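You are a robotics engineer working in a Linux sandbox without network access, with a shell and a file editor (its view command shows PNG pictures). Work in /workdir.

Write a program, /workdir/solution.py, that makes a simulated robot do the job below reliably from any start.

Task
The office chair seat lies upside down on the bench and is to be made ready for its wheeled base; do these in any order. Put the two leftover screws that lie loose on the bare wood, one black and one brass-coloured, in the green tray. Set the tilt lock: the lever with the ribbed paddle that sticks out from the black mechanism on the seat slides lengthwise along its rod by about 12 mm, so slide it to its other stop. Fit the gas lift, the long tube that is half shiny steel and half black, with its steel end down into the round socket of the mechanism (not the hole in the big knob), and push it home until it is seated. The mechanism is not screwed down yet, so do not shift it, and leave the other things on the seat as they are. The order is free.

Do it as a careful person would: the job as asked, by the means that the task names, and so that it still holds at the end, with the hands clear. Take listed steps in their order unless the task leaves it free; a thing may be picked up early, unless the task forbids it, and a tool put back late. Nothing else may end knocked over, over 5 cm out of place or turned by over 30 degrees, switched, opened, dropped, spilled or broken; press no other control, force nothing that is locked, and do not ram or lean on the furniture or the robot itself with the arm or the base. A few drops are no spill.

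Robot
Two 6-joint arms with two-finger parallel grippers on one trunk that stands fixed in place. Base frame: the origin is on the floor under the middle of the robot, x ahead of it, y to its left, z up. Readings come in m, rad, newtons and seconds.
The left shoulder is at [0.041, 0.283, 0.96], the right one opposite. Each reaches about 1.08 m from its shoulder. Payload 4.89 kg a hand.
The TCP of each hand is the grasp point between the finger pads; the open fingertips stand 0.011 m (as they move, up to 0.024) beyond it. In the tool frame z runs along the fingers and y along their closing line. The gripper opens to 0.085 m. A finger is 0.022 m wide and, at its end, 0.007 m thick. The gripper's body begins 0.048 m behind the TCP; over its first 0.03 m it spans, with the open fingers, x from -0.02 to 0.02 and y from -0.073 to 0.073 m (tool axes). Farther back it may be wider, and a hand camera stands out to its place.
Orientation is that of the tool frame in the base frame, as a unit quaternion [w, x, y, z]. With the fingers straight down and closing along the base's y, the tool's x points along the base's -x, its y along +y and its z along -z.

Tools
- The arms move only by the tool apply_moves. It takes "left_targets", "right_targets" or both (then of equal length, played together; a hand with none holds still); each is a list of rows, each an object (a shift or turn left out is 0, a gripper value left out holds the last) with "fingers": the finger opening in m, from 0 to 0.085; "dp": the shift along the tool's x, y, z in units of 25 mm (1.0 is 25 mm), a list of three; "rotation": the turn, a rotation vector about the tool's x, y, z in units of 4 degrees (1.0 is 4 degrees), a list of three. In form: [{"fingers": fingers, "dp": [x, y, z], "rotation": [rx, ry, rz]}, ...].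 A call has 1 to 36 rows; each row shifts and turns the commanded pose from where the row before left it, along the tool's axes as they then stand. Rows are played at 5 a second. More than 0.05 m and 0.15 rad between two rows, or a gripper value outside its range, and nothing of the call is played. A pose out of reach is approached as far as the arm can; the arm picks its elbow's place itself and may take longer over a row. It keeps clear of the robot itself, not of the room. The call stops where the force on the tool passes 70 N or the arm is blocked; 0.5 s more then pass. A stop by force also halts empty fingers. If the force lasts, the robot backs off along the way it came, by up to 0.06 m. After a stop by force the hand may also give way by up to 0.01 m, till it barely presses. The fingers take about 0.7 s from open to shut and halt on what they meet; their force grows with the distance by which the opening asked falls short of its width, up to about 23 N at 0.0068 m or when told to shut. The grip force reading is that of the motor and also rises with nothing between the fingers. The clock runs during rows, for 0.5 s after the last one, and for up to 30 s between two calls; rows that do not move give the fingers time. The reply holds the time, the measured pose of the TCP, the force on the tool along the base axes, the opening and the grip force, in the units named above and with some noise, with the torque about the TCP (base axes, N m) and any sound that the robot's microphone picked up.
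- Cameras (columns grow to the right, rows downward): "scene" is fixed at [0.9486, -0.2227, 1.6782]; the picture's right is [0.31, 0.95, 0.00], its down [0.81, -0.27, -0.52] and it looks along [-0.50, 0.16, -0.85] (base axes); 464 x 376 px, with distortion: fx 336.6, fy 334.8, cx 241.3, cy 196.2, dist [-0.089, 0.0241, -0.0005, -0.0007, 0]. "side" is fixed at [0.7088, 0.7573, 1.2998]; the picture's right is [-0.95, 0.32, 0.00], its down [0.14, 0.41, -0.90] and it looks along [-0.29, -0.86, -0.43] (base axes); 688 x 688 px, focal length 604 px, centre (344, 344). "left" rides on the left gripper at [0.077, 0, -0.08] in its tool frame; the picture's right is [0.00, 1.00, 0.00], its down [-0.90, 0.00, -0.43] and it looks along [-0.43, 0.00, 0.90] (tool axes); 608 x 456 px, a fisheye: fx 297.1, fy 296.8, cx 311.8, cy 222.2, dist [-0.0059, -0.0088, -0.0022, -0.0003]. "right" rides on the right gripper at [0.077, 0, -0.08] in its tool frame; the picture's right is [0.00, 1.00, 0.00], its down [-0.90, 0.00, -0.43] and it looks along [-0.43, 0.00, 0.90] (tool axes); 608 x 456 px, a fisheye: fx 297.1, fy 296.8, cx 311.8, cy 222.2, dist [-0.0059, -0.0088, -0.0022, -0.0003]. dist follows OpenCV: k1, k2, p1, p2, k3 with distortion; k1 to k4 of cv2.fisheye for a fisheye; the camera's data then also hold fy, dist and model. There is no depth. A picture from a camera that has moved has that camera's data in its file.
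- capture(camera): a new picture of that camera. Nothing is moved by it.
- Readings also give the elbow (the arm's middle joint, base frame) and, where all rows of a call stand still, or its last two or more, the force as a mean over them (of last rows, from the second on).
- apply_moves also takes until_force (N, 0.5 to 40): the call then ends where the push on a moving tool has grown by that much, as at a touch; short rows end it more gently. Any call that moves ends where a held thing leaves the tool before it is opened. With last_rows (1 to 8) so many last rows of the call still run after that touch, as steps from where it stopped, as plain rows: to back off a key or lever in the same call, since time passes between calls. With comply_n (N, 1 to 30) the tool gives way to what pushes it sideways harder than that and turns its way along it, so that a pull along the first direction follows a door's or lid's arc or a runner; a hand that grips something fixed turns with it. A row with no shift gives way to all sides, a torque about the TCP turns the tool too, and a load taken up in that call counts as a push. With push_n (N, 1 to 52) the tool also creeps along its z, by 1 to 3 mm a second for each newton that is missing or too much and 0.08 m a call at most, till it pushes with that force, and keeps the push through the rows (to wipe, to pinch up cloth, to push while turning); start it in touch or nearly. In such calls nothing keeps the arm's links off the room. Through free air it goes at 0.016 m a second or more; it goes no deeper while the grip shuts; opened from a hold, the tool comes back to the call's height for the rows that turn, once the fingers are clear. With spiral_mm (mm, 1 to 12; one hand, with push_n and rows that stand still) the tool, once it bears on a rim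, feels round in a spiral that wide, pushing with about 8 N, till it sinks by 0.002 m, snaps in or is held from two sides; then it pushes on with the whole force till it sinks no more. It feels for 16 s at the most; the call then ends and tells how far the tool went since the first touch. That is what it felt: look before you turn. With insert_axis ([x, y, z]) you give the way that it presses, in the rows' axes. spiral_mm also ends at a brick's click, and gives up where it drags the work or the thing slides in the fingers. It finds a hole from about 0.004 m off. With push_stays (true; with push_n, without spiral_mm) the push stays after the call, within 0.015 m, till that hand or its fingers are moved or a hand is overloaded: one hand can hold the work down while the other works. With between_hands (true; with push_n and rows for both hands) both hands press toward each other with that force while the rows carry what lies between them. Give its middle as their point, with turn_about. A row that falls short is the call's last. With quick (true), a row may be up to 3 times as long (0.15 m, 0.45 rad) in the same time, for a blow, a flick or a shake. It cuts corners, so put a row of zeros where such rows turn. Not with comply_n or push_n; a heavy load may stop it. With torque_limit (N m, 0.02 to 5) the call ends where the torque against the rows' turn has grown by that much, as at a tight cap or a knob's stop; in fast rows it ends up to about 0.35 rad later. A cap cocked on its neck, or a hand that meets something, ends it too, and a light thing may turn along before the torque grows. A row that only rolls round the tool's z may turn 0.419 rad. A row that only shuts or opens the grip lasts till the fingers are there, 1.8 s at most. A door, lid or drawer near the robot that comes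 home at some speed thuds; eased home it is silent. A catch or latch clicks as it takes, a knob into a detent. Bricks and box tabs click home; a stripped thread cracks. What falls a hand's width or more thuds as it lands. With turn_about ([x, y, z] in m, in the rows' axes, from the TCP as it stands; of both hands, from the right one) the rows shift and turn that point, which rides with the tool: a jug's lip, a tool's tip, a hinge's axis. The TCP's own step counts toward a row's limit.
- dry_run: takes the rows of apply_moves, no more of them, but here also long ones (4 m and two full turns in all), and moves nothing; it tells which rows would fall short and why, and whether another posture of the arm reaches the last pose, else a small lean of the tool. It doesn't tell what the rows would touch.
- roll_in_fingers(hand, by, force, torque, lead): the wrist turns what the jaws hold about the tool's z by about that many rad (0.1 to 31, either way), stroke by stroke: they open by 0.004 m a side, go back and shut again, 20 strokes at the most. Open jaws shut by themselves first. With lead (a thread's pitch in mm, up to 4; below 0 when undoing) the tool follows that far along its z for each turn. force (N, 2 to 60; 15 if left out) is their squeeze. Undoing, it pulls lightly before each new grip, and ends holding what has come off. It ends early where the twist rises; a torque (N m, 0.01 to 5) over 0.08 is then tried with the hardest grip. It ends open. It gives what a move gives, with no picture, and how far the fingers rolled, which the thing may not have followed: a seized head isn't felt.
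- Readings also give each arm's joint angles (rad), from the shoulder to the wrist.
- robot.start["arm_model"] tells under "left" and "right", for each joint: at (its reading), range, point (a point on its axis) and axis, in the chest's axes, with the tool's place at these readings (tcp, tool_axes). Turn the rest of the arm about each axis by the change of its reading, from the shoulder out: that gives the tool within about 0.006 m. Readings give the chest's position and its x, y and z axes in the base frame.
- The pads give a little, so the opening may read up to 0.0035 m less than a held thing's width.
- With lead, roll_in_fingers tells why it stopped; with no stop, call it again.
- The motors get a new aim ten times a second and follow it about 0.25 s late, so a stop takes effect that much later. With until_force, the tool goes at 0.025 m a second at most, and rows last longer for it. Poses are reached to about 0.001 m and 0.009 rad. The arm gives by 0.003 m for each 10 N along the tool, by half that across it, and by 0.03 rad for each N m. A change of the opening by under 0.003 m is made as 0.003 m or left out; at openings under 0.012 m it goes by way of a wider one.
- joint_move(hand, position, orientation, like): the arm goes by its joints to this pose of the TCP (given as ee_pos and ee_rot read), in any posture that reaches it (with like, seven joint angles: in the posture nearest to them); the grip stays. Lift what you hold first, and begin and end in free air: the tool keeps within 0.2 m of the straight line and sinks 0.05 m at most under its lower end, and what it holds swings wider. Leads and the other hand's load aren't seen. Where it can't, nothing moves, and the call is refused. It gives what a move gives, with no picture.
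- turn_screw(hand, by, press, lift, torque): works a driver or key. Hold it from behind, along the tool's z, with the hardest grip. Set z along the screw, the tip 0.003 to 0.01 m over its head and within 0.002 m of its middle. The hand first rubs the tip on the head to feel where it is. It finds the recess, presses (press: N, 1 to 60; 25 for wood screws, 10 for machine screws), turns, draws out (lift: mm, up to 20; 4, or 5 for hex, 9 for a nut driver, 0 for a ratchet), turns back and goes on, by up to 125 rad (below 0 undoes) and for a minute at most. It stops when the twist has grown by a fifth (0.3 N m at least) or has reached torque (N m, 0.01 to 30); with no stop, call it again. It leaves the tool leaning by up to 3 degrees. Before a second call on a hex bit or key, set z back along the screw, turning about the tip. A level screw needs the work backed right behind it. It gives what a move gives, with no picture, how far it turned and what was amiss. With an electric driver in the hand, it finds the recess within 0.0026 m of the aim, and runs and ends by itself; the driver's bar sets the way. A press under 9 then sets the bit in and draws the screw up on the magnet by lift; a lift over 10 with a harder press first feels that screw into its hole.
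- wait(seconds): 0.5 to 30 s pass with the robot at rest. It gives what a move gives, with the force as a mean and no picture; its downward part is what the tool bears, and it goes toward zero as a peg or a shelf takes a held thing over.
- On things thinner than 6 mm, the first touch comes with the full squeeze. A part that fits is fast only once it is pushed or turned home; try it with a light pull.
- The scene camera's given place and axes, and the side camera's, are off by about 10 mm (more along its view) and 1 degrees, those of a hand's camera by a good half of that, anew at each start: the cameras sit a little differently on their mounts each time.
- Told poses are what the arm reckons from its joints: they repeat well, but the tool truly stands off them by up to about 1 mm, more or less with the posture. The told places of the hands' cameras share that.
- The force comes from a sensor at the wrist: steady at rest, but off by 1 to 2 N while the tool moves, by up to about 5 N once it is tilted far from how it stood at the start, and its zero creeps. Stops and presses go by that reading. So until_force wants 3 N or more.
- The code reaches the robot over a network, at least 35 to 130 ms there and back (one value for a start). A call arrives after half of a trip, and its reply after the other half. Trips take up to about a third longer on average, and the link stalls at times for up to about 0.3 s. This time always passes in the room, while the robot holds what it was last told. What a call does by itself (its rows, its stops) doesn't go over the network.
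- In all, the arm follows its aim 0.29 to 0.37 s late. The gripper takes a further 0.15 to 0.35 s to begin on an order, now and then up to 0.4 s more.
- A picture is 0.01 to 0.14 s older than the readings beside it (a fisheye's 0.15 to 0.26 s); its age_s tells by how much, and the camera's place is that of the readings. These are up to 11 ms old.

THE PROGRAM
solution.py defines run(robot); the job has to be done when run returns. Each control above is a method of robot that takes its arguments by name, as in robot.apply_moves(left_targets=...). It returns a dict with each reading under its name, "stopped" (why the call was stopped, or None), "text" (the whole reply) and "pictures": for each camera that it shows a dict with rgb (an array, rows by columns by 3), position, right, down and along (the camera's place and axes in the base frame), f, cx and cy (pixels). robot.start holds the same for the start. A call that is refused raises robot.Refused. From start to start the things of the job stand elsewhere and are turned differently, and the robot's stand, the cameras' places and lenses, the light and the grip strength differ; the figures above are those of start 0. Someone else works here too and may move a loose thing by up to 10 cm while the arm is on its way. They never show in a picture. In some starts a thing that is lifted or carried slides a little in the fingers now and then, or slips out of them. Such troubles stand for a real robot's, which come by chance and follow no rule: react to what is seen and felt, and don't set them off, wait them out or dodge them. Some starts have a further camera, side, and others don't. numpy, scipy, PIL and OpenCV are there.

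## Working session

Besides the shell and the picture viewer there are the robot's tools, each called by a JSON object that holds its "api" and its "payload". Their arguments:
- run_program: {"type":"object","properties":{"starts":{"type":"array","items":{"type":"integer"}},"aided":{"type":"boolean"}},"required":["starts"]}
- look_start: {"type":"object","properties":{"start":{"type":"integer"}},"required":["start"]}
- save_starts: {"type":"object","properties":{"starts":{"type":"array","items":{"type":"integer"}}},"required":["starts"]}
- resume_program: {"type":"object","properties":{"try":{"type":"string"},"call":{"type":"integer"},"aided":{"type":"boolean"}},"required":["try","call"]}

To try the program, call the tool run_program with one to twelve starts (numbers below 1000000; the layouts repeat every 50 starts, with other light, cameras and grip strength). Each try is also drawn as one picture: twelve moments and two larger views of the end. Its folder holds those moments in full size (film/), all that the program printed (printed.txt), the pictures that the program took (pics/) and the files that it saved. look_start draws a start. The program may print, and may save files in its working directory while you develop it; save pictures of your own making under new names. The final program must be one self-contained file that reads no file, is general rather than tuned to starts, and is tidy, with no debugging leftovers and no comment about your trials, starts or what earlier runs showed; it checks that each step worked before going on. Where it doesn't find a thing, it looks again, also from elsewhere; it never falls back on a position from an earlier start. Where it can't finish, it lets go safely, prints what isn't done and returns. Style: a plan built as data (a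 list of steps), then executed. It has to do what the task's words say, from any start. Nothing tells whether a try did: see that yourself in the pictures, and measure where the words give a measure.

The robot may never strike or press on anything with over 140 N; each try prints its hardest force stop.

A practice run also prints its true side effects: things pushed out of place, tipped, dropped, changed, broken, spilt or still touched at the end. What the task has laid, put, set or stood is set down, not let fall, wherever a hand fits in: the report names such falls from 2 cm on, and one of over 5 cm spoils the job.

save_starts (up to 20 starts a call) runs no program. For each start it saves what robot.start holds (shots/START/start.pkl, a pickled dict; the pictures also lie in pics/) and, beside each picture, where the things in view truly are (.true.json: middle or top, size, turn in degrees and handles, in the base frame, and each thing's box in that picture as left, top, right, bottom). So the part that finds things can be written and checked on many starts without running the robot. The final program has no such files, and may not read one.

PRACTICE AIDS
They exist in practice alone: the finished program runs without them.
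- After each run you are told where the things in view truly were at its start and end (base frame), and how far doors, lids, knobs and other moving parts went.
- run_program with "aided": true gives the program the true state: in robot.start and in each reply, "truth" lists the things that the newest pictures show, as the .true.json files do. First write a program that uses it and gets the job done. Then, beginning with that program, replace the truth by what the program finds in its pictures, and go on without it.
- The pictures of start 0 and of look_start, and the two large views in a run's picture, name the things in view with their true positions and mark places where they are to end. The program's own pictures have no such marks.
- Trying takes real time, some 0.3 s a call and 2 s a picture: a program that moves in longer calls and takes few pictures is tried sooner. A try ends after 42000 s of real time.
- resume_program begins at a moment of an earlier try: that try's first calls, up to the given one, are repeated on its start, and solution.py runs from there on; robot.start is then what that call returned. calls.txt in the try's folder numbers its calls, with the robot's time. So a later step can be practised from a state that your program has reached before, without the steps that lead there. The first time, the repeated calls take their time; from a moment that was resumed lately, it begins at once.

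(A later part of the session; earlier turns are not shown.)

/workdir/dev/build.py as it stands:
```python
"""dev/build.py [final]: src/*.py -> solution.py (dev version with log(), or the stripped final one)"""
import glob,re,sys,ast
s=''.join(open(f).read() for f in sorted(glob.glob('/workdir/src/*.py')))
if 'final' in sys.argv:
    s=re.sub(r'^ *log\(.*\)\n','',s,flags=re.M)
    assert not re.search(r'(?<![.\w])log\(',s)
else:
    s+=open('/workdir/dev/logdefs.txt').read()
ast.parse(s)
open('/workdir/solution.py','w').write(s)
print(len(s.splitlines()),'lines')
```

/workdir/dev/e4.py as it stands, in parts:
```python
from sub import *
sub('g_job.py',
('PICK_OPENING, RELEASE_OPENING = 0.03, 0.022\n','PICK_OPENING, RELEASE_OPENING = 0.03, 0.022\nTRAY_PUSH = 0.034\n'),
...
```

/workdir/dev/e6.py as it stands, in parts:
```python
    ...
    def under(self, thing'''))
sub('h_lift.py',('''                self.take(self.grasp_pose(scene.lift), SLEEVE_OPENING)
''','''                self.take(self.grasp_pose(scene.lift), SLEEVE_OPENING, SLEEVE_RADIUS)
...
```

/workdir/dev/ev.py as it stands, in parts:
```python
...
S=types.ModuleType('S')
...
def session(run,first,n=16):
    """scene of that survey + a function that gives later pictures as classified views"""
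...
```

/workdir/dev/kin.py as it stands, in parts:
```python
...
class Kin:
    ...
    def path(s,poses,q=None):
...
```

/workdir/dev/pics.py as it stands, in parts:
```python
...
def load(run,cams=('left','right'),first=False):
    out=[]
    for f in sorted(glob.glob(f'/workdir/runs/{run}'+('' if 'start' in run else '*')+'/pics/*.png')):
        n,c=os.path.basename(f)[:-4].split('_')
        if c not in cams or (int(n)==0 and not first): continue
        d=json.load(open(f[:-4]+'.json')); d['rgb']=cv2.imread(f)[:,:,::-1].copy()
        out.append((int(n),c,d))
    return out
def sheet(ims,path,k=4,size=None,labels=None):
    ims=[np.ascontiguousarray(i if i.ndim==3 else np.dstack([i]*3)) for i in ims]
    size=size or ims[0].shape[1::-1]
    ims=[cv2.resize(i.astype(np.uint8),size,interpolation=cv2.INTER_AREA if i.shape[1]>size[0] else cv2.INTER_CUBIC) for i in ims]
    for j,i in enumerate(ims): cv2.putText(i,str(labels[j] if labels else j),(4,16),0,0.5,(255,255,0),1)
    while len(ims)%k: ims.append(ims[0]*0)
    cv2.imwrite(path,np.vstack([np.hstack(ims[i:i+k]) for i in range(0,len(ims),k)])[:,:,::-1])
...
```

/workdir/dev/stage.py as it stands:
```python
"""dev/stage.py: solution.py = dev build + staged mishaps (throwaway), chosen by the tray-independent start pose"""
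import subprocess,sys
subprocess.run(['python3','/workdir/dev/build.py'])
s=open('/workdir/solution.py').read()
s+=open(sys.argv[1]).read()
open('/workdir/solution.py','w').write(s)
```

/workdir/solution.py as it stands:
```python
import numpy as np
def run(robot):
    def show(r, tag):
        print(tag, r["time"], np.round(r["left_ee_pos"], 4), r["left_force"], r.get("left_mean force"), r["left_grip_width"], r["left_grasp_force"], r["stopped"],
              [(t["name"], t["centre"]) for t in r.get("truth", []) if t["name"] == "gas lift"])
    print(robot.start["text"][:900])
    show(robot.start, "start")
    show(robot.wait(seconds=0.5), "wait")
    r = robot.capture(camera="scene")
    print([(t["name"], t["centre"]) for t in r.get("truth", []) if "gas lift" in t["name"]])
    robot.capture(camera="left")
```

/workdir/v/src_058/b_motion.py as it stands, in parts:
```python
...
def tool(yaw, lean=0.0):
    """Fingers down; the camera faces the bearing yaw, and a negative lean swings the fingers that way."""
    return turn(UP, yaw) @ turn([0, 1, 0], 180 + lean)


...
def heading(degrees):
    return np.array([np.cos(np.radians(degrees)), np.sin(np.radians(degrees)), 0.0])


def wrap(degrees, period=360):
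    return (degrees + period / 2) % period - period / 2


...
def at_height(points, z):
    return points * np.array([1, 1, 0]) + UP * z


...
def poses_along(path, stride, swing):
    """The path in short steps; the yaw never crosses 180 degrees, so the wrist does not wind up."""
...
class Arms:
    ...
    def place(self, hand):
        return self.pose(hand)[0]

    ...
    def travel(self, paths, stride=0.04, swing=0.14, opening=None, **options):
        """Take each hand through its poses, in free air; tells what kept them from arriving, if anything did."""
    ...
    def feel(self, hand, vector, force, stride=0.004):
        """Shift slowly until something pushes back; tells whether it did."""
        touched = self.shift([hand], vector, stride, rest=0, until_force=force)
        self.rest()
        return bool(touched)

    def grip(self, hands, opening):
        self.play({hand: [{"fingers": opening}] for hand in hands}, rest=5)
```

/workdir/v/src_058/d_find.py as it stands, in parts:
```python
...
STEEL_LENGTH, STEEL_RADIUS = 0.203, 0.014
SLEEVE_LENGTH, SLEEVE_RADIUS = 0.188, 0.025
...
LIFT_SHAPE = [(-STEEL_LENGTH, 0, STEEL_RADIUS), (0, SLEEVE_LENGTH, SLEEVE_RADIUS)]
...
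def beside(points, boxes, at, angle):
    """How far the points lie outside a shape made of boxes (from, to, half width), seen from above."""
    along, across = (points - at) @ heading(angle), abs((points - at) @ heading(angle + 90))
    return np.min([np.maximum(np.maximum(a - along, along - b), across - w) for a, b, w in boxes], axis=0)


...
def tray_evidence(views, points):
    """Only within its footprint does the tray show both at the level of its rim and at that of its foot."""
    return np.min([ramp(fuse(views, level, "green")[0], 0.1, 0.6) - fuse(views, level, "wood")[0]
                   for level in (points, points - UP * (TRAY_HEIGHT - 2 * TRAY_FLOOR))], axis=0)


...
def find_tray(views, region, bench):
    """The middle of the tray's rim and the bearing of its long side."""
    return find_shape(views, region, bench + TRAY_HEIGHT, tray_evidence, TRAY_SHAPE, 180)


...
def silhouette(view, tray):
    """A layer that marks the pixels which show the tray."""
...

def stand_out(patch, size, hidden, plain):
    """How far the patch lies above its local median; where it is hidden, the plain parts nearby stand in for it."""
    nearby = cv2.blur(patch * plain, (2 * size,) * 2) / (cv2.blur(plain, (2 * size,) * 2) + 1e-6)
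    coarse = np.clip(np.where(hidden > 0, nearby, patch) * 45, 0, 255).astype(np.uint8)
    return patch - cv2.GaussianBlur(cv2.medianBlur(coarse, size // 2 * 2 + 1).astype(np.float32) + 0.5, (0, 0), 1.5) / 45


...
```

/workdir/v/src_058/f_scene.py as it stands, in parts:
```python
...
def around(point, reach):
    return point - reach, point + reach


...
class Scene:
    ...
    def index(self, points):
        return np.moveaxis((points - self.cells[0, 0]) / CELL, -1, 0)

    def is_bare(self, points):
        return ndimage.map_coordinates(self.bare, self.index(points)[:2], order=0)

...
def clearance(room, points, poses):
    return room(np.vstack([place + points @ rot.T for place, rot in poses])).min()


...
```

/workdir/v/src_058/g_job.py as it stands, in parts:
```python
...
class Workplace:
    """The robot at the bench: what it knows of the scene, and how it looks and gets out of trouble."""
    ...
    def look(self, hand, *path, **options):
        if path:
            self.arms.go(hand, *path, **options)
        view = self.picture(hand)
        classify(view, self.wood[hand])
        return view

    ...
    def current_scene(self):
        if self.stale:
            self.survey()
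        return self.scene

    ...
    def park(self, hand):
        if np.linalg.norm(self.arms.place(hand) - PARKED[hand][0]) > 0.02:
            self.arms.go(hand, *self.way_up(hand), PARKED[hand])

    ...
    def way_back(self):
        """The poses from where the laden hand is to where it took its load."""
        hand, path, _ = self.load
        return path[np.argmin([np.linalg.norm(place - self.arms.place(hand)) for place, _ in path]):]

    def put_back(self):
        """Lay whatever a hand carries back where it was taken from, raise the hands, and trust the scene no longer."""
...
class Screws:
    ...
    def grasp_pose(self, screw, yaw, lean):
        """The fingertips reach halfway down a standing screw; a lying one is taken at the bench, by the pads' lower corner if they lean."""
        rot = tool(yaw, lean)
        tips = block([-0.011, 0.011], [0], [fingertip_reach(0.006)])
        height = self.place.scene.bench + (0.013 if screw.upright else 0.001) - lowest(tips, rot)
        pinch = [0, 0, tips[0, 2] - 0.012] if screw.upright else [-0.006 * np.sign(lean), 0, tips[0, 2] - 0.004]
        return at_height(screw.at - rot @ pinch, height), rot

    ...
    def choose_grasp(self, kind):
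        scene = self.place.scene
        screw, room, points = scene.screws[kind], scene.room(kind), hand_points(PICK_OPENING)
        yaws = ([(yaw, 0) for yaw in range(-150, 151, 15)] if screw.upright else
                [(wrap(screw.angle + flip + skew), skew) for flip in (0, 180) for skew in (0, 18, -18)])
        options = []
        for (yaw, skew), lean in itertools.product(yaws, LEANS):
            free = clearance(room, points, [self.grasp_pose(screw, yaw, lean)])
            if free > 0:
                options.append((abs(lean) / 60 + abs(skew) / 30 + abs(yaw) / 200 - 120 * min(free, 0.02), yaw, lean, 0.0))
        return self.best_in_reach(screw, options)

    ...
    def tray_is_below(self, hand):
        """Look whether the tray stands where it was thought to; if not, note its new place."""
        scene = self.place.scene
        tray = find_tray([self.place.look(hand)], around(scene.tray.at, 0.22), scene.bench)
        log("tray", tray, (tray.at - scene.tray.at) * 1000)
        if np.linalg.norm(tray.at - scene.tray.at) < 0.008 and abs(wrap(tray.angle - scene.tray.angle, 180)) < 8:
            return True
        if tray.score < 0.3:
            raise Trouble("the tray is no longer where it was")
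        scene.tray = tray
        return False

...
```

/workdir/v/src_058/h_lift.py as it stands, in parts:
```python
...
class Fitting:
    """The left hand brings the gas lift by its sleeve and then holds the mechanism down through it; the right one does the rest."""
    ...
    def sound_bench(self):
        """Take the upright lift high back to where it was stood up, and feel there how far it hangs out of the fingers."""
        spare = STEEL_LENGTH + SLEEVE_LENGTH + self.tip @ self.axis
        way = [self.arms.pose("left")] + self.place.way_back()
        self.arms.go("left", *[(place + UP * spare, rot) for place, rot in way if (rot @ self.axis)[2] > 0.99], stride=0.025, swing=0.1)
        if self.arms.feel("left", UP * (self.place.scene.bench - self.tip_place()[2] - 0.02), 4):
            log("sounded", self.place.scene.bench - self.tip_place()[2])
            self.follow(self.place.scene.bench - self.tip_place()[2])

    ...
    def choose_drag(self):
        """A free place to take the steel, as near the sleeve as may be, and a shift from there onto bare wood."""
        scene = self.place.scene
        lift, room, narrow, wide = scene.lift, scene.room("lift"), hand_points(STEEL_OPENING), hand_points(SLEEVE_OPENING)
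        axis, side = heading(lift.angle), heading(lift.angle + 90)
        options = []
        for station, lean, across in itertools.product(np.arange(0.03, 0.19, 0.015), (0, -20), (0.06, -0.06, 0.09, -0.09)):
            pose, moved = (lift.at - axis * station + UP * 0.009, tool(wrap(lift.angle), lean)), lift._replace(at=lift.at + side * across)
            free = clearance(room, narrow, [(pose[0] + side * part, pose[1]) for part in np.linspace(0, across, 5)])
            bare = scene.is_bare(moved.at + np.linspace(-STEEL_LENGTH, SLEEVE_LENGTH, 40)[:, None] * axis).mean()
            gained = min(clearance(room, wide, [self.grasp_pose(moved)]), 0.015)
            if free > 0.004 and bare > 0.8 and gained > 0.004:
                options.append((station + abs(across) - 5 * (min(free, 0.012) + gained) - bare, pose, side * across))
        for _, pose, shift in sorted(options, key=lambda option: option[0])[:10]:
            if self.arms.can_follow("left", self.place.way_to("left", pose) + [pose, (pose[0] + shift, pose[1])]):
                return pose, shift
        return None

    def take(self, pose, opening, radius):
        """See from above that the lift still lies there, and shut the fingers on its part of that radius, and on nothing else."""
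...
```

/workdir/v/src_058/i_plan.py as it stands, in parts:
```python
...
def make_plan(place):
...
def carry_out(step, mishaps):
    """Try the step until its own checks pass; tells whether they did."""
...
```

View /workdir/v/a.png

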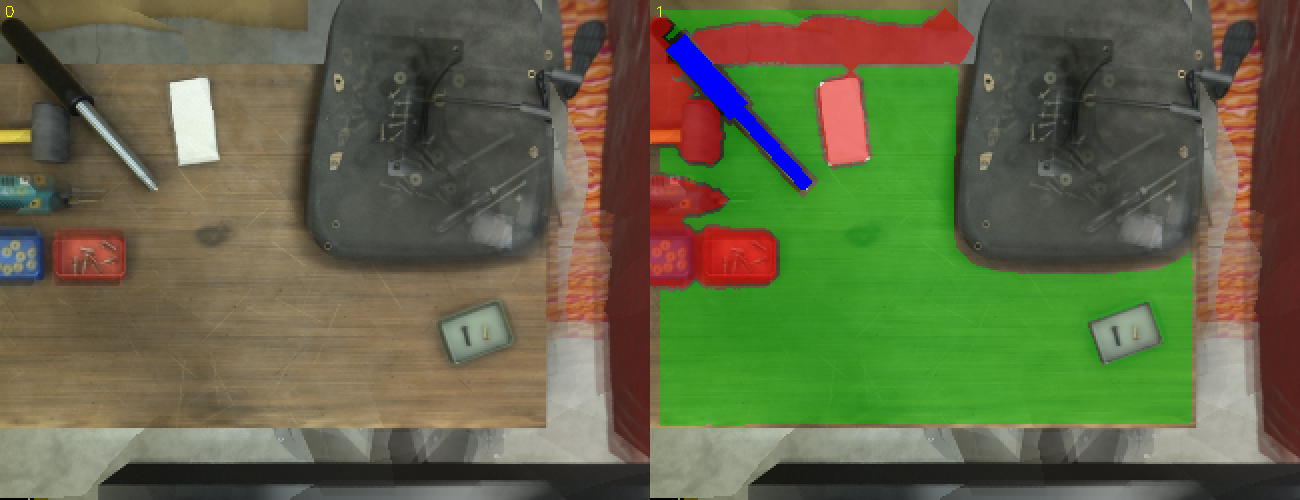

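```bash
cd /workdir && cat > dev/t1.py <<'E'
from ev import *
run='058_start7447'
sc,V,view=session(run,85)
print(sc.bench,sc.tray,sc.screws)
ims=[]
for k in (115,124):
    v=view(k,0.004)
    t=S.find_tray([v],S.around(sc.tray.at,0.22),sc.bench)
    print(k,v.place,t,(t.at-sc.tray.at)*1000)
    ims.append(v.rgb)
    ev=S.tray_evidence(v) if False else None
    ims.append(np.dstack([v.clear*255]*3).astype(np.uint8)//3+v.rgb//3*2)
sheet(ims,'/workdir/v/a.png',2)
E
dev/py dev/t1.py; sed -n 1,116p src/d_find.py
```

```text
0.7499462487338519 Thing(at=array([ 0.2855, -0.045 ,  0.7749]), angle=np.float64(1.5999999999999988), score=np.float32(0.72046334)) {'black': None, 'brass': Screw(at=array([0.326 , 0.115 , 0.7759]), angle=0, upright=True, score=np.float32(0.7126779))}
115 [0.2591 0.1521 0.974 ] Thing(at=array([ 0.286 , -0.0445,  0.7749]), angle=np.float64(0.7999999999999989), score=np.float32(0.6280437)) [0.5 0.5 0. ]
124 [ 0.2488 -0.0431  0.9328] Thing(at=array([ 0.29  , -0.0325,  0.7749]), angle=np.float64(20.799999999999997), score=np.float32(0.2563069)) [ 4.5 12.5  0. ]
# ---------------------------------------------------------------- finding things

TRAY_LENGTH, TRAY_WIDTH, TRAY_HEIGHT, TRAY_FLOOR = 0.13, 0.09, 0.025, 0.002
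STEEL_LENGTH, STEEL_RADIUS = 0.203, 0.014
SLEEVE_LENGTH, SLEEVE_RADIUS = 0.188, 0.025
SCREW_LENGTH = {"black": 0.039, "brass": 0.029}
TRAY_SHAPE = [(-TRAY_LENGTH / 2, TRAY_LENGTH / 2, TRAY_WIDTH / 2)]
LIFT_SHAPE = [(-STEEL_LENGTH, 0, STEEL_RADIUS), (0, SLEEVE_LENGTH, SLEEVE_RADIUS)]

Thing = namedtuple("Thing", "at angle score")
Screw = namedtuple("Screw", "at angle upright score")


def ramp(values, zero, one):
    return np.clip((values - zero) / (one - zero), 0, 1).astype(np.float32)


def bench_level(points):
    """The height at which most texture points lie, below the shoulders."""
    heights = points[(points[:, 2] > 0.5) & (points[:, 2] < 1.0), 2]
    counts, edges = np.histogram(heights, np.arange(0.5, 1.0, 0.004))
    peak = edges[counts.argmax()] + 0.002
    return np.median(heights[abs(heights - peak) < 0.006])


def wood_colour(views, bench_points):
    samples = [view.sample(bench_points[None]) for view in views]
    colours = np.vstack([colour[seen] for colour, seen in samples])
    colours = colours[colours[:, 0] - colours[:, 2] > np.percentile(colours[:, 0] - colours[:, 2], 30)]
    return np.median(colours - colours[:, 1:2], axis=0)


def classify(view, wood):
    """Give the view its layers: how much each pixel looks like wood, the tray or the seat, and how light it is."""
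    red, green, blue = cv2.split(cv2.GaussianBlur(view.log, (0, 0), 1.0) - wood.astype(np.float32))
    warmth, greenness = red - blue, green - (red + blue) / 2
    view.wood = ramp(warmth, -0.3, -0.14) * ramp(warmth, 0.45, 0.3) * ramp(abs(greenness), 0.16, 0.1)
    plain = (view.wood > 0.9) & (view.clear > 0)
    view.light = green - np.median(green[plain] if plain.any() else green)
    view.green = ramp(green - red, 0.2, 0.27) * ramp(greenness, 0.0, 0.035) * ramp(view.light, -1.0, -0.7)
    view.dull = ramp(warmth, -0.14, -0.3) * ramp(view.light, 0.15, -0.05) * (1 - view.green)


def sharpness(view, points):
    ray = view.place - points
    return (ray[..., 2] / (ray ** 2).sum(-1)) ** 2


def fuse(views, points, layer):
    """The mean of a layer over the views, the sharper ones counting more; and where any of them sees."""
    total, weight = np.zeros((2,) + points.shape[:2])
    for view in views:
        values, seen = view.sample(points, getattr(view, layer))
        total += values * seen * sharpness(view, points)
        weight += seen * sharpness(view, points)
    return total / np.maximum(weight, 1e-9), weight > 0


def beside(points, boxes, at, angle):
    """How far the points lie outside a shape made of boxes (from, to, half width), seen from above."""
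    along, across = (points - at) @ heading(angle), abs((points - at) @ heading(angle + 90))
    return np.min([np.maximum(np.maximum(a - along, along - b), across - w) for a, b, w in boxes], axis=0)


def contrast(layer, here, there):
    """At every place, by how much the layer's mean over one weighted patch exceeds that over another."""
    return cv2.filter2D(layer.astype(np.float32), -1, here / here.sum() - there / there.sum(), borderType=cv2.BORDER_CONSTANT)


def fit_shape(evidence, points, boxes, angles, band=0.012, dark=None):
    """Where the shape best covers the evidence (-1 to 1) and has none around it; given a dark layer, its last box must be the darker."""
    step = points[1, 0, 0] - points[0, 0, 0]
    half = int((np.abs(boxes).max() + 2 * band) * 1.1 / step) + 12
    offsets = np.dstack([*np.mgrid[-half:half + 1, -half:half + 1] * step, np.zeros((2 * half + 1,) * 2)])
    best = Thing(None, 0.0, -1.0)
    for angle in angles:
        outside = beside(offsets, boxes, 0, angle)
        inner = ramp(outside, step / 2, -step / 2)
        score = contrast(evidence, inner, ramp(outside, band + step, band) - inner) / 2
        if dark is not None:
            last = beside(offsets, boxes[-1:], 0, angle) < step / 2
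            score *= ramp(contrast(dark, inner * last, inner * ~last), 0.25, 0.5)
        peak = np.unravel_index(score.argmax(), score.shape)
        if score[peak] > best.score:
            best = Thing(points[peak], angle, score[peak])
    return best


def find_shape(views, region, z, evidence, boxes, period, darkness=None):
    def fit(points, angles):
        return fit_shape(evidence(views, points), points, boxes, angles, dark=darkness(views, points) if darkness else None)

    rough = fit(grid(*region, z, 0.004), np.arange(0, period, 5.0))
    reach = np.abs(boxes).max() + 0.05
    return fit(grid(rough.at - reach, rough.at + reach, z, 0.0015), rough.angle + np.arange(-4, 4.1, 0.8))


def tray_evidence(views, points):
    """Only within its footprint does the tray show both at the level of its rim and at that of its foot."""
    return np.min([ramp(fuse(views, level, "green")[0], 0.1, 0.6) - fuse(views, level, "wood")[0]
                   for level in (points, points - UP * (TRAY_HEIGHT - 2 * TRAY_FLOOR))], axis=0)


def lift_evidence(views, points):
    wood, seen = fuse(views, points, "wood")
    return (1 - 2 * wood * ramp(fuse(views, points, "light")[0], -1.0, -0.7)) * seen


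def sleeve_darkness(views, points):
    return ramp(fuse(views, points, "light")[0], -0.5, -1.1)


def find_tray(views, region, bench):
    """The middle of the tray's rim and the bearing of its long side."""
    return find_shape(views, region, bench + TRAY_HEIGHT, tray_evidence, TRAY_SHAPE, 180)
```

View /workdir/v/a.png

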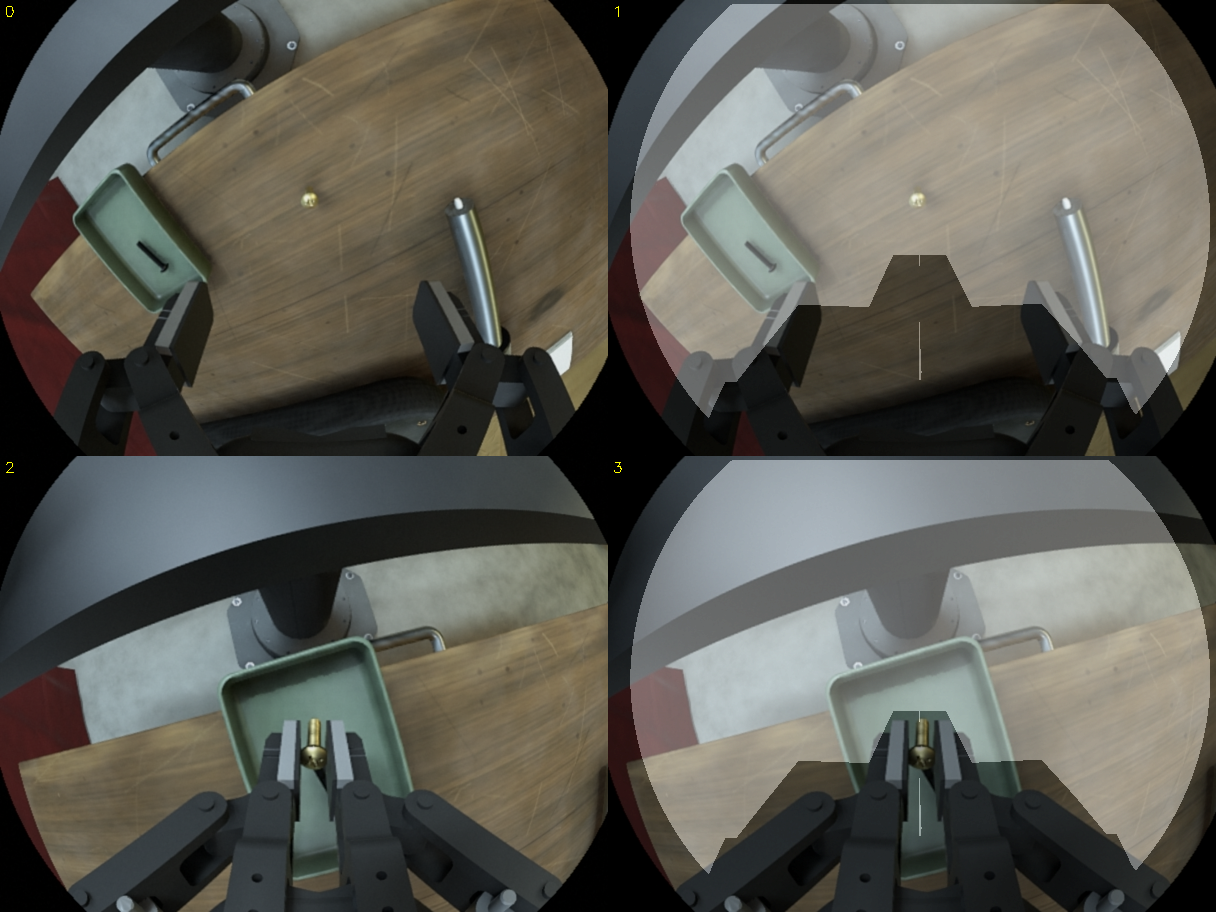

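```bash
cd /workdir && nproc && sed -n '/^class View/,/^def /p' src/c_camera.py | head -70 && cat > dev/t2.py <<'E'
from ev import *
from multiprocessing import Pool
def measures(v,tray):
    inside=S.silhouette(v,tray); ring=cv2.dilate(inside,np.ones((41,41),np.uint8))-inside
    return [float((v.green*m*v.clear).sum()/((m*v.clear).sum()+1)) for m in (inside,ring)]
def one(run):
    P=load(run); sc,V,view=session(run,P[0][0]); out=[]
    for n,c,d in P[16:]:
        pos=np.array(d['position'])
        if pos[2]<0.99 and np.linalg.norm((pos-sc.tray.at)[:2])<0.14 and d['along'][2]<-0.5:
            v=view(n,0.005)
            down=np.array(d['down']); along=np.array(d['along'])
            x=-0.903*down-0.43*along; z=-0.43*down+0.903*along
            tcp=pos-0.077*x+0.08*z
            if tcp[2]>0.86 or np.linalg.norm((tcp-sc.tray.at)[:2])>0.06: continue
            t=S.find_tray([v],S.around(sc.tray.at,0.22),sc.bench)
            row=[measures(v,sc.tray)]+[measures(v,sc.tray._replace(at=sc.tray.at+S.heading(sc.tray.angle+a)*s)) for s in (0.01,0.02) for a in (0,90,180,270)]
            out.append((run,n,float(t.score),np.linalg.norm(t.at-sc.tray.at)*1000,np.array(row)))
    return out
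if __name__=='__main__':
    runs=[os.path.basename(r) for r in sorted(glob.glob('/workdir/runs/05[28]_*'))]
    with Pool(4) as p: R=sum(p.map(one,runs),[])
    pickle.dump(R,open('/workdir/v/trayfit.pkl','wb'))
    for run,n,s,e,row in R:
        d=row[:,0]-row[:,1]
        print(run,n,f'{s:.2f} {e:4.1f}',np.round(row[0],2),'10mm',np.round(d[1:5],2),'20mm',np.round(d[5:],2))
E
OMP_NUM_THREADS=1 timeout 570 dev/py dev/t2.py
```

```text
2
class View:
    """A fisheye picture of a hand camera and the place it was taken from."""

    def __init__(self, picture, hand, opening, mount):
        self.hand = hand
        self.rgb = np.ascontiguousarray(picture["rgb"])
        self.told_place = np.array(picture["position"], float)
        self.told_axes = Rotation.from_matrix(np.column_stack([picture[k] for k in ("right", "down", "along")])).as_matrix()
        self.focal = np.array([picture["f"], picture.get("fy", picture["f"])], float)
        self.centre = np.array([picture["cx"], picture["cy"]], float)
        self.lens = np.append(np.array(picture.get("dist", np.zeros(4)), float)[::-1], 1.0)
        self.opening = opening
        self.set_mount(mount)
        self.clear = self.find_clear()
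        self.log = np.log(self.rgb.astype(np.float32) + 6)

    def set_mount(self, mount):
        self.place = self.told_place + self.told_axes @ mount[:3]
        self.axes = self.told_axes @ Rotation.from_rotvec(mount[3:]).as_matrix()

    def find_clear(self):
        """The pixels that show neither the rim of the lens nor the own gripper."""
        rows, cols = np.indices(self.rgb.shape[:2])
        clear = (np.hypot(cols - self.centre[0], rows - self.centre[1]) < 0.99 * self.focal[0]).astype(np.uint8)
        in_camera = np.array([[0, 1, 0], np.cross(CAMERA_LOOKS, [0, 1, 0]), CAMERA_LOOKS])
        for part in gripper_parts(self.opening):
            points = self.told_place + (outline(part) - CAMERA_IN_TOOL) @ in_camera.T @ self.told_axes.T
            cv2.fillConvexPoly(clear, cv2.convexHull(self.project(points).astype(np.int32)), 0)
        return cv2.erode(clear, np.ones((9, 9), np.uint8), borderValue=0)

    def project(self, points):
        local = (points - self.place) @ self.axes
        radius = np.hypot(local[..., 0], local[..., 1]) + 1e-9
        angle = np.minimum(np.arctan2(radius, local[..., 2]), 1.4)
        return local[..., :2] * (angle * np.polyval(self.lens, angle ** 2) / radius)[..., None] * self.focal + self.centre

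    def own_rays(self, pixels):
        flat = (pixels - self.centre) / self.focal
        radius = np.hypot(flat[..., 0], flat[..., 1]) + 1e-9
        angle = radius
        for _ in range(5):
            angle = radius / np.polyval(self.lens, angle ** 2)
        return np.concatenate([flat * (np.sin(angle) / radius)[..., None], np.cos(angle)[..., None]], -1)

    def sample(self, points, layer=None):
        """The layer (log colour by default) at points of shape (rows, columns, 3), and where that is in sight."""
        pixels = self.project(points).astype(np.float32)
        values = cv2.remap(self.log if layer is None else layer, pixels, None, cv2.INTER_LINEAR)
        return values, cv2.remap(self.clear, pixels, None, cv2.INTER_NEAREST) > 0


def grid(low, high, z, step):
052_start5001 47 0.60  0.7 [0.8 0. ] 10mm [0.69 0.69 0.68 0.76] 20mm [0.54 0.57 0.56 0.41]
052_start5001 72 0.58  1.1 [0.72 0.  ] 10mm [0.66 0.47 0.64 0.53] 20mm [0.61 0.29 0.63 0.35]
052_start5112 48 0.59  2.1 [0.72 0.  ] 10mm [0.62 0.62 0.6  0.53] 20mm [0.44 0.47 0.46 0.47]
052_start5112 74 0.51  0.7 [0.72 0.  ] 10mm [0.59 0.61 0.56 0.5 ] 20mm [0.43 0.53 0.38 0.45]
052_start5223 48 0.71  2.1 [0.88 0.  ] 10mm [0.74 0.72 0.79 0.68] 20mm [0.6  0.49 0.66 0.41]
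052_start5223 72 0.54  1.4 [0.72 0.  ] 10mm [0.59 0.61 0.62 0.63] 20mm [0.5  0.5  0.39 0.57]
052_start5334 48 0.62  1.1 [0.72 0.  ] 10mm [0.62 0.62 0.6  0.6 ] 20mm [0.45 0.51 0.46 0.41]
052_start5334 72 0.41  1.1 [0.67 0.  ] 10mm [0.54 0.58 0.55 0.57] 20mm [0.46 0.49 0.36 0.64]
052_start5445 48 0.71  1.4 [0.82 0.  ] 10mm [0.71 0.68 0.72 0.65] 20mm [0.56 0.49 0.59 0.41]
052_start5445 74 0.58  2.2 [0.73 0.  ] 10mm [0.61 0.63 0.59 0.52] 20mm [0.49 0.53 0.39 0.42]
052_start5506 48 0.68  0.7 [0.83 0.  ] 10mm [0.68 0.65 0.74 0.58] 20mm [0.6  0.46 0.66 0.38]
052_start5506 74 0.36  0.7 [0.65 0.  ] 10mm [0.51 0.48 0.55 0.44] 20mm [0.4  0.35 0.48 0.25]
052_start5617 47 0.62  1.1 [0.84 0.  ] 10mm [0.71 0.72 0.72 0.77] 20mm [0.51 0.62 0.57 0.53]
052_start5617 72 0.53  1.4 [0.76 0.  ] 10mm [0.61 0.65 0.64 0.64] 20mm [0.51 0.55 0.44 0.55]
052_start5728 48 0.49  1.1 [0.77 0.  ] 10mm [0.66 0.61 0.68 0.53] 20mm [0.57 0.43 0.51 0.3 ]
052_start5728 72 0.58  1.1 [0.71 0.  ] 10mm [0.66 0.47 0.64 0.49] 20mm [0.61 0.29 0.45 0.39]
052_start5839 47 0.54  1.1 [0.82 0.  ] 10mm [0.71 0.67 0.75 0.67] 20mm [0.61 0.5  0.58 0.36]
052_start5940 286 0.51  0.7 [0.75 0.  ] 10mm [0.65 0.63 0.57 0.54] 20mm [0.48 0.55 0.43 0.43]
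052_start6011 48 0.47  1.1 [0.67 0.  ] 10mm [0.55 0.51 0.58 0.45] 20mm [0.5  0.31 0.48 0.38]
052_start6011 72 0.30  2.1 [0.71 0.  ] 10mm [0.59 0.6  0.57 0.56] 20mm [0.49 0.52 0.41 0.47]
052_start6135 47 0.59  0.7 [0.8 0. ] 10mm [0.69 0.69 0.68 0.73] 20mm [0.54 0.58 0.54 0.47]
052_start6135 72 0.78  0.7 [0.75 0.  ] 10mm [0.7  0.64 0.67 0.76] 20mm [0.62 0.48 0.53 0.45]
058_start7003 47 0.61  0.7 [0.81 0.  ] 10mm [0.71 0.7  0.65 0.71] 20mm [0.54 0.61 0.54 0.53]
058_start7003 73 0.51  0.7 [0.73 0.  ] 10mm [0.6  0.61 0.59 0.47] 20mm [0.53 0.54 0.41 0.38]
058_start7114 47 0.70  0.7 [0.75 0.  ] 10mm [0.65 0.61 0.65 0.58] 20mm [0.52 0.4  0.52 0.44]
058_start7114 72 0.53  1.1 [0.75 0.  ] 10mm [0.64 0.63 0.63 0.62] 20mm [0.5  0.5  0.48 0.46]
058_start7225 47 0.56  1.4 [0.58 0.  ] 10mm [0.36 0.4  0.51 0.34] 20mm [0.48 0.17 0.42 0.23]
058_start7225 73 0.33  1.1 [0.5 0. ] 10mm [0.27 0.3  0.42 0.33] 20mm [0.24 0.2  0.37 0.16]
058_start7336 48 0.73  1.1 [0.81 0.  ] 10mm [0.65 0.66 0.71 0.6 ] 20mm [0.62 0.42 0.6  0.43]
058_start7336 72 0.52  1.1 [0.7 0. ] 10mm [0.63 0.59 0.58 0.52] 20mm [0.58 0.49 0.43 0.3 ]
058_start7447 48 0.60  0.7 [0.86 0.  ] 10mm [0.71 0.63 0.77 0.62] 20mm [0.61 0.43 0.67 0.41]
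058_start7447 72 0.25 12.5 [0.71 0.  ] 10mm [0.59 0.53 0.6  0.49] 20mm [0.68 0.36 0.52 0.32]
058_start7447 124 0.25 14.7 [0.72 0.  ] 10mm [0.64 0.57 0.61 0.51] 20mm [0.63 0.4  0.54 0.29]
058_start7447 174 0.25 10.3 [0.71 0.  ] 10mm [0.61 0.55 0.6  0.52] 20mm [0.63 0.34 0.52 0.36]
058_start7447 222 0.39  0.7 [0.79 0.  ] 10mm [0.69 0.66 0.65 0.64] 20mm [0.57 0.56 0.52 0.3 ]
058_start7508 48 0.54  0.7 [0.73 0.  ] 10mm [0.63 0.62 0.61 0.66] 20mm [0.45 0.54 0.5  0.42]
058_start7508 72 0.43  0.7 [0.72 0.  ] 10mm [0.58 0.61 0.59 0.6 ] 20mm [0.43 0.53 0.44 0.57]
058_start7619 96 0.60  1.1 [0.82 0.  ] 10mm [0.73 0.71 0.69 0.78] 20mm [0.57 0.59 0.55 0.44]
058_start7619 120 0.60  1.1 [0.61 0.  ] 10mm [0.55 0.7  0.52 0.51] 20mm [0.42 0.77 0.42 0.38]
058_start7730 48 0.62  1.4 [0.75 0.  ] 10mm [0.63 0.64 0.63 0.6 ] 20mm [0.44 0.52 0.48 0.43]
058_start7730 74 0.49  1.1 [0.76 0.  ] 10mm [0.62 0.65 0.65 0.59] 20mm [0.5  0.55 0.42 0.38]
058_start7841 48 0.46  2.1 [0.61 0.  ] 10mm [0.53 0.52 0.45 0.5 ] 20mm [0.36 0.45 0.34 0.33]
058_start7841 72 0.49  0.7 [0.68 0.  ] 10mm [0.58 0.58 0.54 0.59] 20mm [0.45 0.49 0.37 0.62]
058_start7942 48 0.52  1.1 [0.71 0.  ] 10mm [0.63 0.59 0.58 0.64] 20mm [0.51 0.45 0.42 0.32]
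058_start7942 72 0.56  0.7 [0.61 0.  ] 10mm [0.55 0.4  0.48 0.47] 20mm [0.49 0.3  0.43 0.38]
058_start8016 48 0.52  1.4 [0.73 0.  ] 10mm [0.59 0.58 0.66 0.6 ] 20mm [0.57 0.34 0.55 0.29]
058_start8016 72 0.38  2.2 [0.7 0. ] 10mm [0.54 0.52 0.61 0.57] 20mm [0.55 0.34 0.53 0.3 ]
058_start8127 47 0.61  0.7 [0.74 0.  ] 10mm [0.62 0.64 0.59 0.64] 20mm [0.43 0.53 0.47 0.41]
058_start8127 72 0.83  0.7 [0.77 0.  ] 10mm [0.69 0.64 0.66 0.82] 20mm [0.58 0.48 0.55 0.54]
```

```bash
cd /workdir && python3 - <<'E'
p='dev/t2.py'
s=open(p).read()
a=s.index('def measures'); b=s.index('def one')
s=s[:a]+'''def measures(v,tray):
    whole=S.silhouette(v,tray); inside=cv2.erode(whole,np.ones((13,13))); ring=cv2.dilate(whole,np.ones((41,41)))-whole
    return [float((l*m*v.clear).sum()/((m*v.clear).sum()+1)) for l,m in ((v.green,inside),(v.wood,inside),(v.green,ring))]
'''+s[b:]
s=s.replace("05[28]_*","058_*").replace("Pool(4)","Pool(2)").replace("d=row[:,0]-row[:,1]","d=row[:,1]+row[:,2]").replace("np.round(row[0],2)","np.round(row[0],3)")
open(p,'w').write(s)
E
OMP_NUM_THREADS=1 timeout 570 dev/py dev/t2.py
```

```text
058_start7003 47 0.61  0.7 [0.905 0.021 0.   ] 10mm [0.15 0.17 0.2  0.19] 20mm [0.34 0.28 0.32 0.39]
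058_start7003 73 0.51  0.7 [0.816 0.02  0.   ] 10mm [0.18 0.17 0.2  0.31] 20mm [0.28 0.28 0.39 0.41]
058_start7114 47 0.70  0.7 [0.844 0.009 0.   ] 10mm [0.14 0.19 0.14 0.22] 20mm [0.27 0.44 0.28 0.4 ]
058_start7114 72 0.53  1.1 [0.851 0.016 0.   ] 10mm [0.16 0.16 0.17 0.2 ] 20mm [0.32 0.33 0.34 0.39]
058_start7225 47 0.56  1.4 [0.636 0.004 0.   ] 10mm [0.21 0.23 0.1  0.26] 20mm [0.13 0.5  0.22 0.39]
058_start7225 73 0.33  1.1 [0.568 0.011 0.   ] 10mm [0.22 0.27 0.15 0.22] 20mm [0.26 0.44 0.26 0.4 ]
058_start7336 48 0.73  1.1 [0.897 0.003 0.   ] 10mm [0.18 0.18 0.12 0.24] 20mm [0.25 0.45 0.25 0.45]
058_start7336 72 0.52  1.1 [0.783 0.02  0.   ] 10mm [0.12 0.14 0.17 0.23] 20mm [0.24 0.29 0.35 0.43]
058_start7447 48 0.60  0.7 [0.952 0.004 0.   ] 10mm [0.19 0.26 0.02 0.26] 20mm [0.31 0.47 0.06 0.47]
058_start7447 72 0.25 12.5 [0.811 0.025 0.   ] 10mm [0.19 0.23 0.05 0.26] 20mm [0.21 0.41 0.05 0.41]
058_start7447 124 0.25 14.7 [0.845 0.011 0.   ] 10mm [0.16 0.19 0.04 0.23] 20mm [0.27 0.39 0.04 0.42]
058_start7447 174 0.25 10.3 [0.834 0.017 0.   ] 10mm [0.17 0.21 0.04 0.22] 20mm [0.25 0.42 0.04 0.39]
058_start7447 222 0.39  0.7 [0.907 0.008 0.   ] 10mm [0.14 0.14 0.06 0.21] 20mm [0.31 0.28 0.11 0.51]
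058_start7508 48 0.54  0.7 [0.815 0.027 0.   ] 10mm [0.16 0.16 0.14 0.14] 20mm [0.35 0.26 0.22 0.39]
058_start7508 72 0.43  0.7 [0.824 0.028 0.   ] 10mm [0.2  0.16 0.14 0.19] 20mm [0.37 0.25 0.23 0.3 ]
058_start7619 96 0.60  1.1 [0.93  0.012 0.   ] 10mm [0.13 0.16 0.18 0.13] 20mm [0.29 0.3  0.32 0.47]
058_start7619 120 0.60  1.1 [0.679 0.079 0.   ] 10mm [0.14 0.04 0.18 0.24] 20mm [0.24 0.05 0.29 0.42]
058_start7730 48 0.62  1.4 [0.838 0.012 0.   ] 10mm [0.16 0.16 0.15 0.2 ] 20mm [0.36 0.3  0.31 0.38]
058_start7730 74 0.49  1.1 [0.866 0.003 0.   ] 10mm [0.16 0.08 0.14 0.21] 20mm [0.3  0.1  0.38 0.41]
058_start7841 48 0.46  2.1 [0.682 0.026 0.   ] 10mm [0.15 0.18 0.2  0.16] 20mm [0.34 0.29 0.31 0.35]
058_start7841 72 0.49  0.7 [0.779 0.037 0.   ] 10mm [0.17 0.19 0.21 0.17] 20mm [0.32 0.3  0.4  0.23]
058_start7942 48 0.52  1.1 [0.797 0.02  0.   ] 10mm [0.11 0.17 0.19 0.15] 20mm [0.23 0.31 0.35 0.47]
058_start7942 72 0.56  0.7 [0.672 0.018 0.   ] 10mm [0.09 0.24 0.16 0.2 ] 20mm [0.15 0.33 0.22 0.34]
058_start8016 48 0.52  1.4 [0.823 0.006 0.   ] 10mm [0.17 0.22 0.07 0.15] 20mm [0.22 0.48 0.16 0.42]
058_start8016 72 0.38  2.2 [0.799 0.008 0.   ] 10mm [0.18 0.24 0.08 0.15] 20mm [0.24 0.47 0.15 0.35]
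058_start8127 47 0.61  0.7 [0.817 0.017 0.   ] 10mm [0.16 0.16 0.18 0.16] 20mm [0.37 0.3  0.31 0.39]
058_start8127 72 0.83  0.7 [0.853 0.058 0.   ] 10mm [0.15 0.23 0.17 0.05] 20mm [0.28 0.42 0.29 0.34]
```

```bash
cd /workdir && sed -n 56,71p src/h_lift.py && python3 - <<'E'
def sub(f,old,new):
    p='/workdir/src/'+f; s=open(p).read(); assert s.count(old)==1,(f,old,s.count(old)); open(p,'w').write(s.replace(old,new))
sub('d_find.py','''def stand_out(''','''def shows_tray(view, tray):
    """Whether the part of the tray that should be in sight is there: green and no wood inside its outline, no green around it."""
    whole = silhouette(view, tray)
    inside, ring = cv2.erode(whole, np.ones((13, 13))) * view.clear, (cv2.dilate(whole, np.ones((41, 41))) - whole) * view.clear
    green, wood, stray = ((layer * part).sum() / (part.sum() + 1) for layer, part in ((view.green, inside), (view.wood, inside), (view.green, ring)))
    return green > 0.5 and wood + stray < 0.05


def stand_out(''')
sub('g_job.py','''        tray = find_tray([self.place.look(hand)], around(scene.tray.at, 0.22), scene.bench)
''','''        view = self.place.look(hand)
        tray = find_tray([view], around(scene.tray.at, 0.22), scene.bench)
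''')
sub('g_job.py','''        if np.linalg.norm(tray.at - scene.tray.at) < 0.008 and abs(wrap(tray.angle - scene.tray.angle, 180)) < 8:
            return True
''','''        near = np.linalg.norm(tray.at - scene.tray.at) < 0.008 and abs(wrap(tray.angle - scene.tray.angle, 180)) < 8
        if near or shows_tray(view, scene.tray):
            return True
''')
sub('h_lift.py','''        """Take the upright lift high back to where it was stood up, and feel there how far it hangs out of the fingers."""
        spare = STEEL_LENGTH + SLEEVE_LENGTH + self.tip @ self.axis
        way = [self.arms.pose("left")] + self.place.way_back()
        self.arms.go("left", *[(place + UP * spare, rot) for place, rot in way if (rot @ self.axis)[2] > 0.99], stride=0.025, swing=0.1)
''','''        """Raise the upright lift a little, take it back to where it was stood up, and feel there how far it hangs out of the fingers."""
        here = self.arms.pose("left")
        upright = [here] + [pose for pose in self.place.load.way_back if (pose[1] @ self.axis)[2] > 0.99]
        to_go = [np.linalg.norm((place - upright[-1][0])[:2]) for place, _ in upright]
        way = [(at_height(place, here[0][2] + 0.03), rot) for (place, rot), left in zip(upright, to_go) if left <= to_go[0]]
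        self.arms.go("left", *way, stride=0.025, swing=0.1, until_force=20)
''')
sub('h_lift.py','''        """A free place to take the steel, as near the sleeve as may be, and a shift from there onto bare wood."""
''','''        """A free place to take the steel, as near the sleeve as may be, and a shift from there, sideways or steel first, onto bare wood."""
''')
s=open('/workdir/src/h_lift.py').read()
a=s.index('        options = []\n        for station, lean, across'); b=s.index('        for _, pose, shift in sorted(')
s=s[:a]+'''        shifts = [side * across for across in (0.06, -0.06, 0.09, -0.09)] + [axis * -along for along in (0.12, 0.2, 0.28)]
        options = []
        for station, lean, shift in itertools.product(np.arange(0.03, 0.19, 0.015), (0, -20), shifts):
            pose, moved = (lift.at - axis * station + UP * 0.009, tool(wrap(lift.angle), lean)), lift._replace(at=lift.at + shift)
            free = clearance(room, narrow, poses_along([pose, (pose[0] + shift, pose[1])], 0.02, 1))
            bed = moved.at + np.linspace(-STEEL_LENGTH, SLEEVE_LENGTH, 40)[:, None] * axis
            bare = (scene.is_bare(bed) | (beside(bed, LIFT_SHAPE, lift.at, lift.angle) < 0.016)).mean()
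            gained = min(clearance(room, wide, [self.grasp_pose(moved)]), 0.015)
            if free > 0.004 and bare > 0.8 and gained > 0.004:
                options.append((station + np.linalg.norm(shift) - 5 * (min(free, 0.012) + gained) - bare, pose, shift))
'''+s[b:]
open('/workdir/src/h_lift.py','w').write(s)
E
python3 dev/build.py && cat > dev/st7.py <<'E'


def run(robot):
    """Test only: the lift steps alone."""
    mishaps = (Trouble, robot.Refused, ValueError, IndexError, cv2.error)
    undone = []
    for step in make_plan(Workplace(robot))[2:]:
        if step.after in undone or not carry_out(step._replace(tries=min(step.tries, 3)), mishaps):
            undone.append(step.what)
    print("not done: " + "; ".join(undone) if undone else "all done")
E
python3 dev/stage.py dev/st7.py
```

```text
            if axis[2] > 0.99:
                self.sound_bench()
            raise Trouble("the gas lift is not seen to be held near its middle")
        if abs(slid) > 0.005:
            self.follow(slid)
        return slid

    def sound_bench(self):
        """Take the upright lift high back to where it was stood up, and feel there how far it hangs out of the fingers."""
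        spare = STEEL_LENGTH + SLEEVE_LENGTH + self.tip @ self.axis
        way = [self.arms.pose("left")] + self.place.way_back()
        self.arms.go("left", *[(place + UP * spare, rot) for place, rot in way if (rot @ self.axis)[2] > 0.99], stride=0.025, swing=0.1)
        if self.arms.feel("left", UP * (self.place.scene.bench - self.tip_place()[2] - 0.02), 4):
            log("sounded", self.place.scene.bench - self.tip_place()[2])
            self.follow(self.place.scene.bench - self.tip_place()[2])

1547 lines
1547 lines
```

{"api": "resume_program", "payload": {"try": "058_start8127", "call": 112}}

```text
start 8127: the program ran to its end; ended at 392 s after 74 calls; force stops 0; side effects: lift swivel is still touched; picture: runs/061_start8127/film.png
truly, at the start (base frame, m): extra long blackened cross-head screw middle [0.465, -0.035, 0.754], turned -90.0 degrees; green parts tray middle [0.43, -0.152, 0.762], turned -71.0 degrees; brass-coloured cross-head screw middle [0.398, -0.036, 0.764], turned -124.0 degrees; tilt housing middle [0.832, -0.053, 0.856], turned to -0.0 degrees (shut 0.0, open 14.0); cross-head screw middle [0.758, 0.14, 0.815], turned -90.0 degrees; left front armrest thread middle [0.625, 0.15, 0.79], slid to -0.0 (shut 0.0, open 0.0); gas lift sleeve middle [0.679, 0.266, 0.775], turned to 0.0 degrees (shut 0.0, open 360.0); cross-head screw middle [0.809, 0.063, 0.829], turned 62.0 degrees; long cross-head screw middle [0.706, -0.008, 0.829], turned -37.0 degrees; tilt tension knob middle [0.79, -0.047, 0.911], turned to 360.0 degrees (shut 0.0, open 1080.0); cross-head screw middle [0.804, 0.042, 0.829], turned 18.0 degrees; gas lift middle [0.535, 0.266, 0.775], turned 90.0 degrees; cross-head screw middle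 [0.823, 0.04, 0.829], turned -11.0 degrees; scrap of clear wrapping film middle [0.616, -0.225, 0.83], its own corners [[0.596, -0.188, 0.825], [0.586, -0.257, 0.825], [0.635, -0.259, 0.825], [0.644, -0.201, 0.825]], 87% lying open; cross-head screw middle [0.704, -0.031, 0.829], turned -62.0 degrees; cross-head screw middle [0.665, -0.265, 0.815], turned -90.0 degrees
truly, at the end (base frame, m): extra long blackened cross-head screw middle [0.424, -0.134, 0.758], turned -93.0 degrees; green parts tray middle [0.43, -0.152, 0.762], turned -71.0 degrees; brass-coloured cross-head screw middle [0.431, -0.172, 0.759], turned -91.0 degrees; tilt housing middle [0.832, -0.053, 0.856], turned to -0.0 degrees (shut 0.0, open 14.0); cross-head screw middle [0.574, 0.574, 0.758], turned 174.0 degrees; cross-head screw middle [0.563, 0.6, 0.758], turned -82.0 degrees; cross-head screw middle [0.568, 0.624, 0.758], turned -126.0 degrees; red screw tray middle [0.58, 0.61, 0.762], turned -90.0 degrees; cross-head screw middle [0.601, 0.577, 0.758], turned -54.0 degrees; cross-head screw middle [0.563, 0.642, 0.758], turned -114.0 degrees; cross-head screw middle [0.592, 0.618, 0.758], turned 140.0 degrees; driver bit middle [0.69, 0.612, 0.77], turned to 0.0 degrees (shut 0.0, open 360.0); washer middle [0.568, 0.729, 0.755], turned -90.0 degrees; washer middle [0.592, 0.728, 0.755], turned -90.0 degrees; washer middle [0.563, 0.756, 0.755], turned -90.0 degrees; screw-out key middle [0.69, 0.708, 0.791], slid to -0.0 (shut 0.0, open 0.003)
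truly, parts that move: tilt housing turns from 0 (shut) to 14 (open) degrees: -0 at the start, -0 to -0 on the way, -0 at the end; left front armrest thread slides from 0 (shut) to 0 (open) mm: -0 at the start, -0 to -0 on the way, -0 at the end; gas lift sleeve turns from 0 (shut) to 360 (open) degrees: 0 at the start, -0.3 to 0 on the way, -0.3 at the end; tilt tension knob turns from 0 (shut) to 1080 (open) degrees: 360 at the start, 360 to 360 on the way, 360 at the end; sliding end of the gas lift slides from 0 (shut) to 85 (open) mm: 0.4 at the start, 0.2 to 0.4 on the way, 0.2 at the end; height lever turns from 0 (shut) to 25 (open) degrees: -0 at the start, -0 to -0 on the way, -0 at the end; driver bit turns from 0 (shut) to 360 (open) degrees: 0 at the start, 0 to 0 on the way, 0 at the end; screw-in key slides from 0 (shut) to 3 (open) mm: -0 at the start, -0 to -0 on the way, -0 at the end
stand the gas lift in the socket: the gas lift or the mechanism is not to be seen
stand the gas lift in the socket: the gas lift or the mechanism is not to be seen
stand the gas lift in the socket: the gas lift or the mechanism is not to be seen
not done: stand the gas lift in the socket; push the gas lift home; slide the tilt lock; let go of the gas lift
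```

```bash
cd /workdir && diff -rq src v/src_058; cat > dev/st7.py <<'E'


def run(robot):
    """Test only: leave the lift by the mallet at the bench's far edge, then do the lift steps."""
    place = Workplace(robot)
    arms, fitting = place.arms, Fitting(place)
    scene = place.current_scene()
    place.park("right")
    target = scene.lift._replace(at=scene.lift.at + np.array([0.284, 0.352, 0]), angle=42.6)
    short = target._replace(at=target.at - heading(42.6) * 0.14)
    grasp = fitting.grasp_pose(scene.lift)
    fitting.take(grasp, SLEEVE_OPENING, SLEEVE_RADIUS)
    end = fitting.grasp_pose(short)
    print(arms.travel({"left": [(grasp[0] + UP * 0.09, grasp[1]), (end[0] + UP * 0.09, end[1]), (end[0] + UP * 0.002, end[1])]}, stride=0.02, swing=0.08))
    arms.grip(["left"], SLEEVE_OPENING)
    steel = short.at - heading(42.6) * 0.1 + UP * 0.009, tool(42.6, 0)
    arms.go("left", (end[0] + UP * 0.08, end[1]), (steel[0] + UP * 0.08, steel[1]))
    arms.grip(["left"], STEEL_OPENING)
    arms.go("left", steel, stride=0.015)
    arms.grip(["left"], 0.0)
    print(arms.feel("left", heading(42.6) * 0.14, 15))
    arms.grip(["left"], STEEL_OPENING)
    place.load = None
    place.put_back()
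    print("staged")
    mishaps = (Trouble, robot.Refused, ValueError, IndexError, cv2.error)
    undone = []
    for step in make_plan(place)[2:]:
        if step.after in undone or not carry_out(step._replace(tries=min(step.tries, 3)), mishaps):
            undone.append(step.what)
    print("not done: " + "; ".join(undone) if undone else "all done")
E
python3 dev/stage.py dev/st7.py
```

```text
Files src/d_find.py and v/src_058/d_find.py differ
Files src/g_job.py and v/src_058/g_job.py differ
Files src/h_lift.py and v/src_058/h_lift.py differ
1547 lines
```

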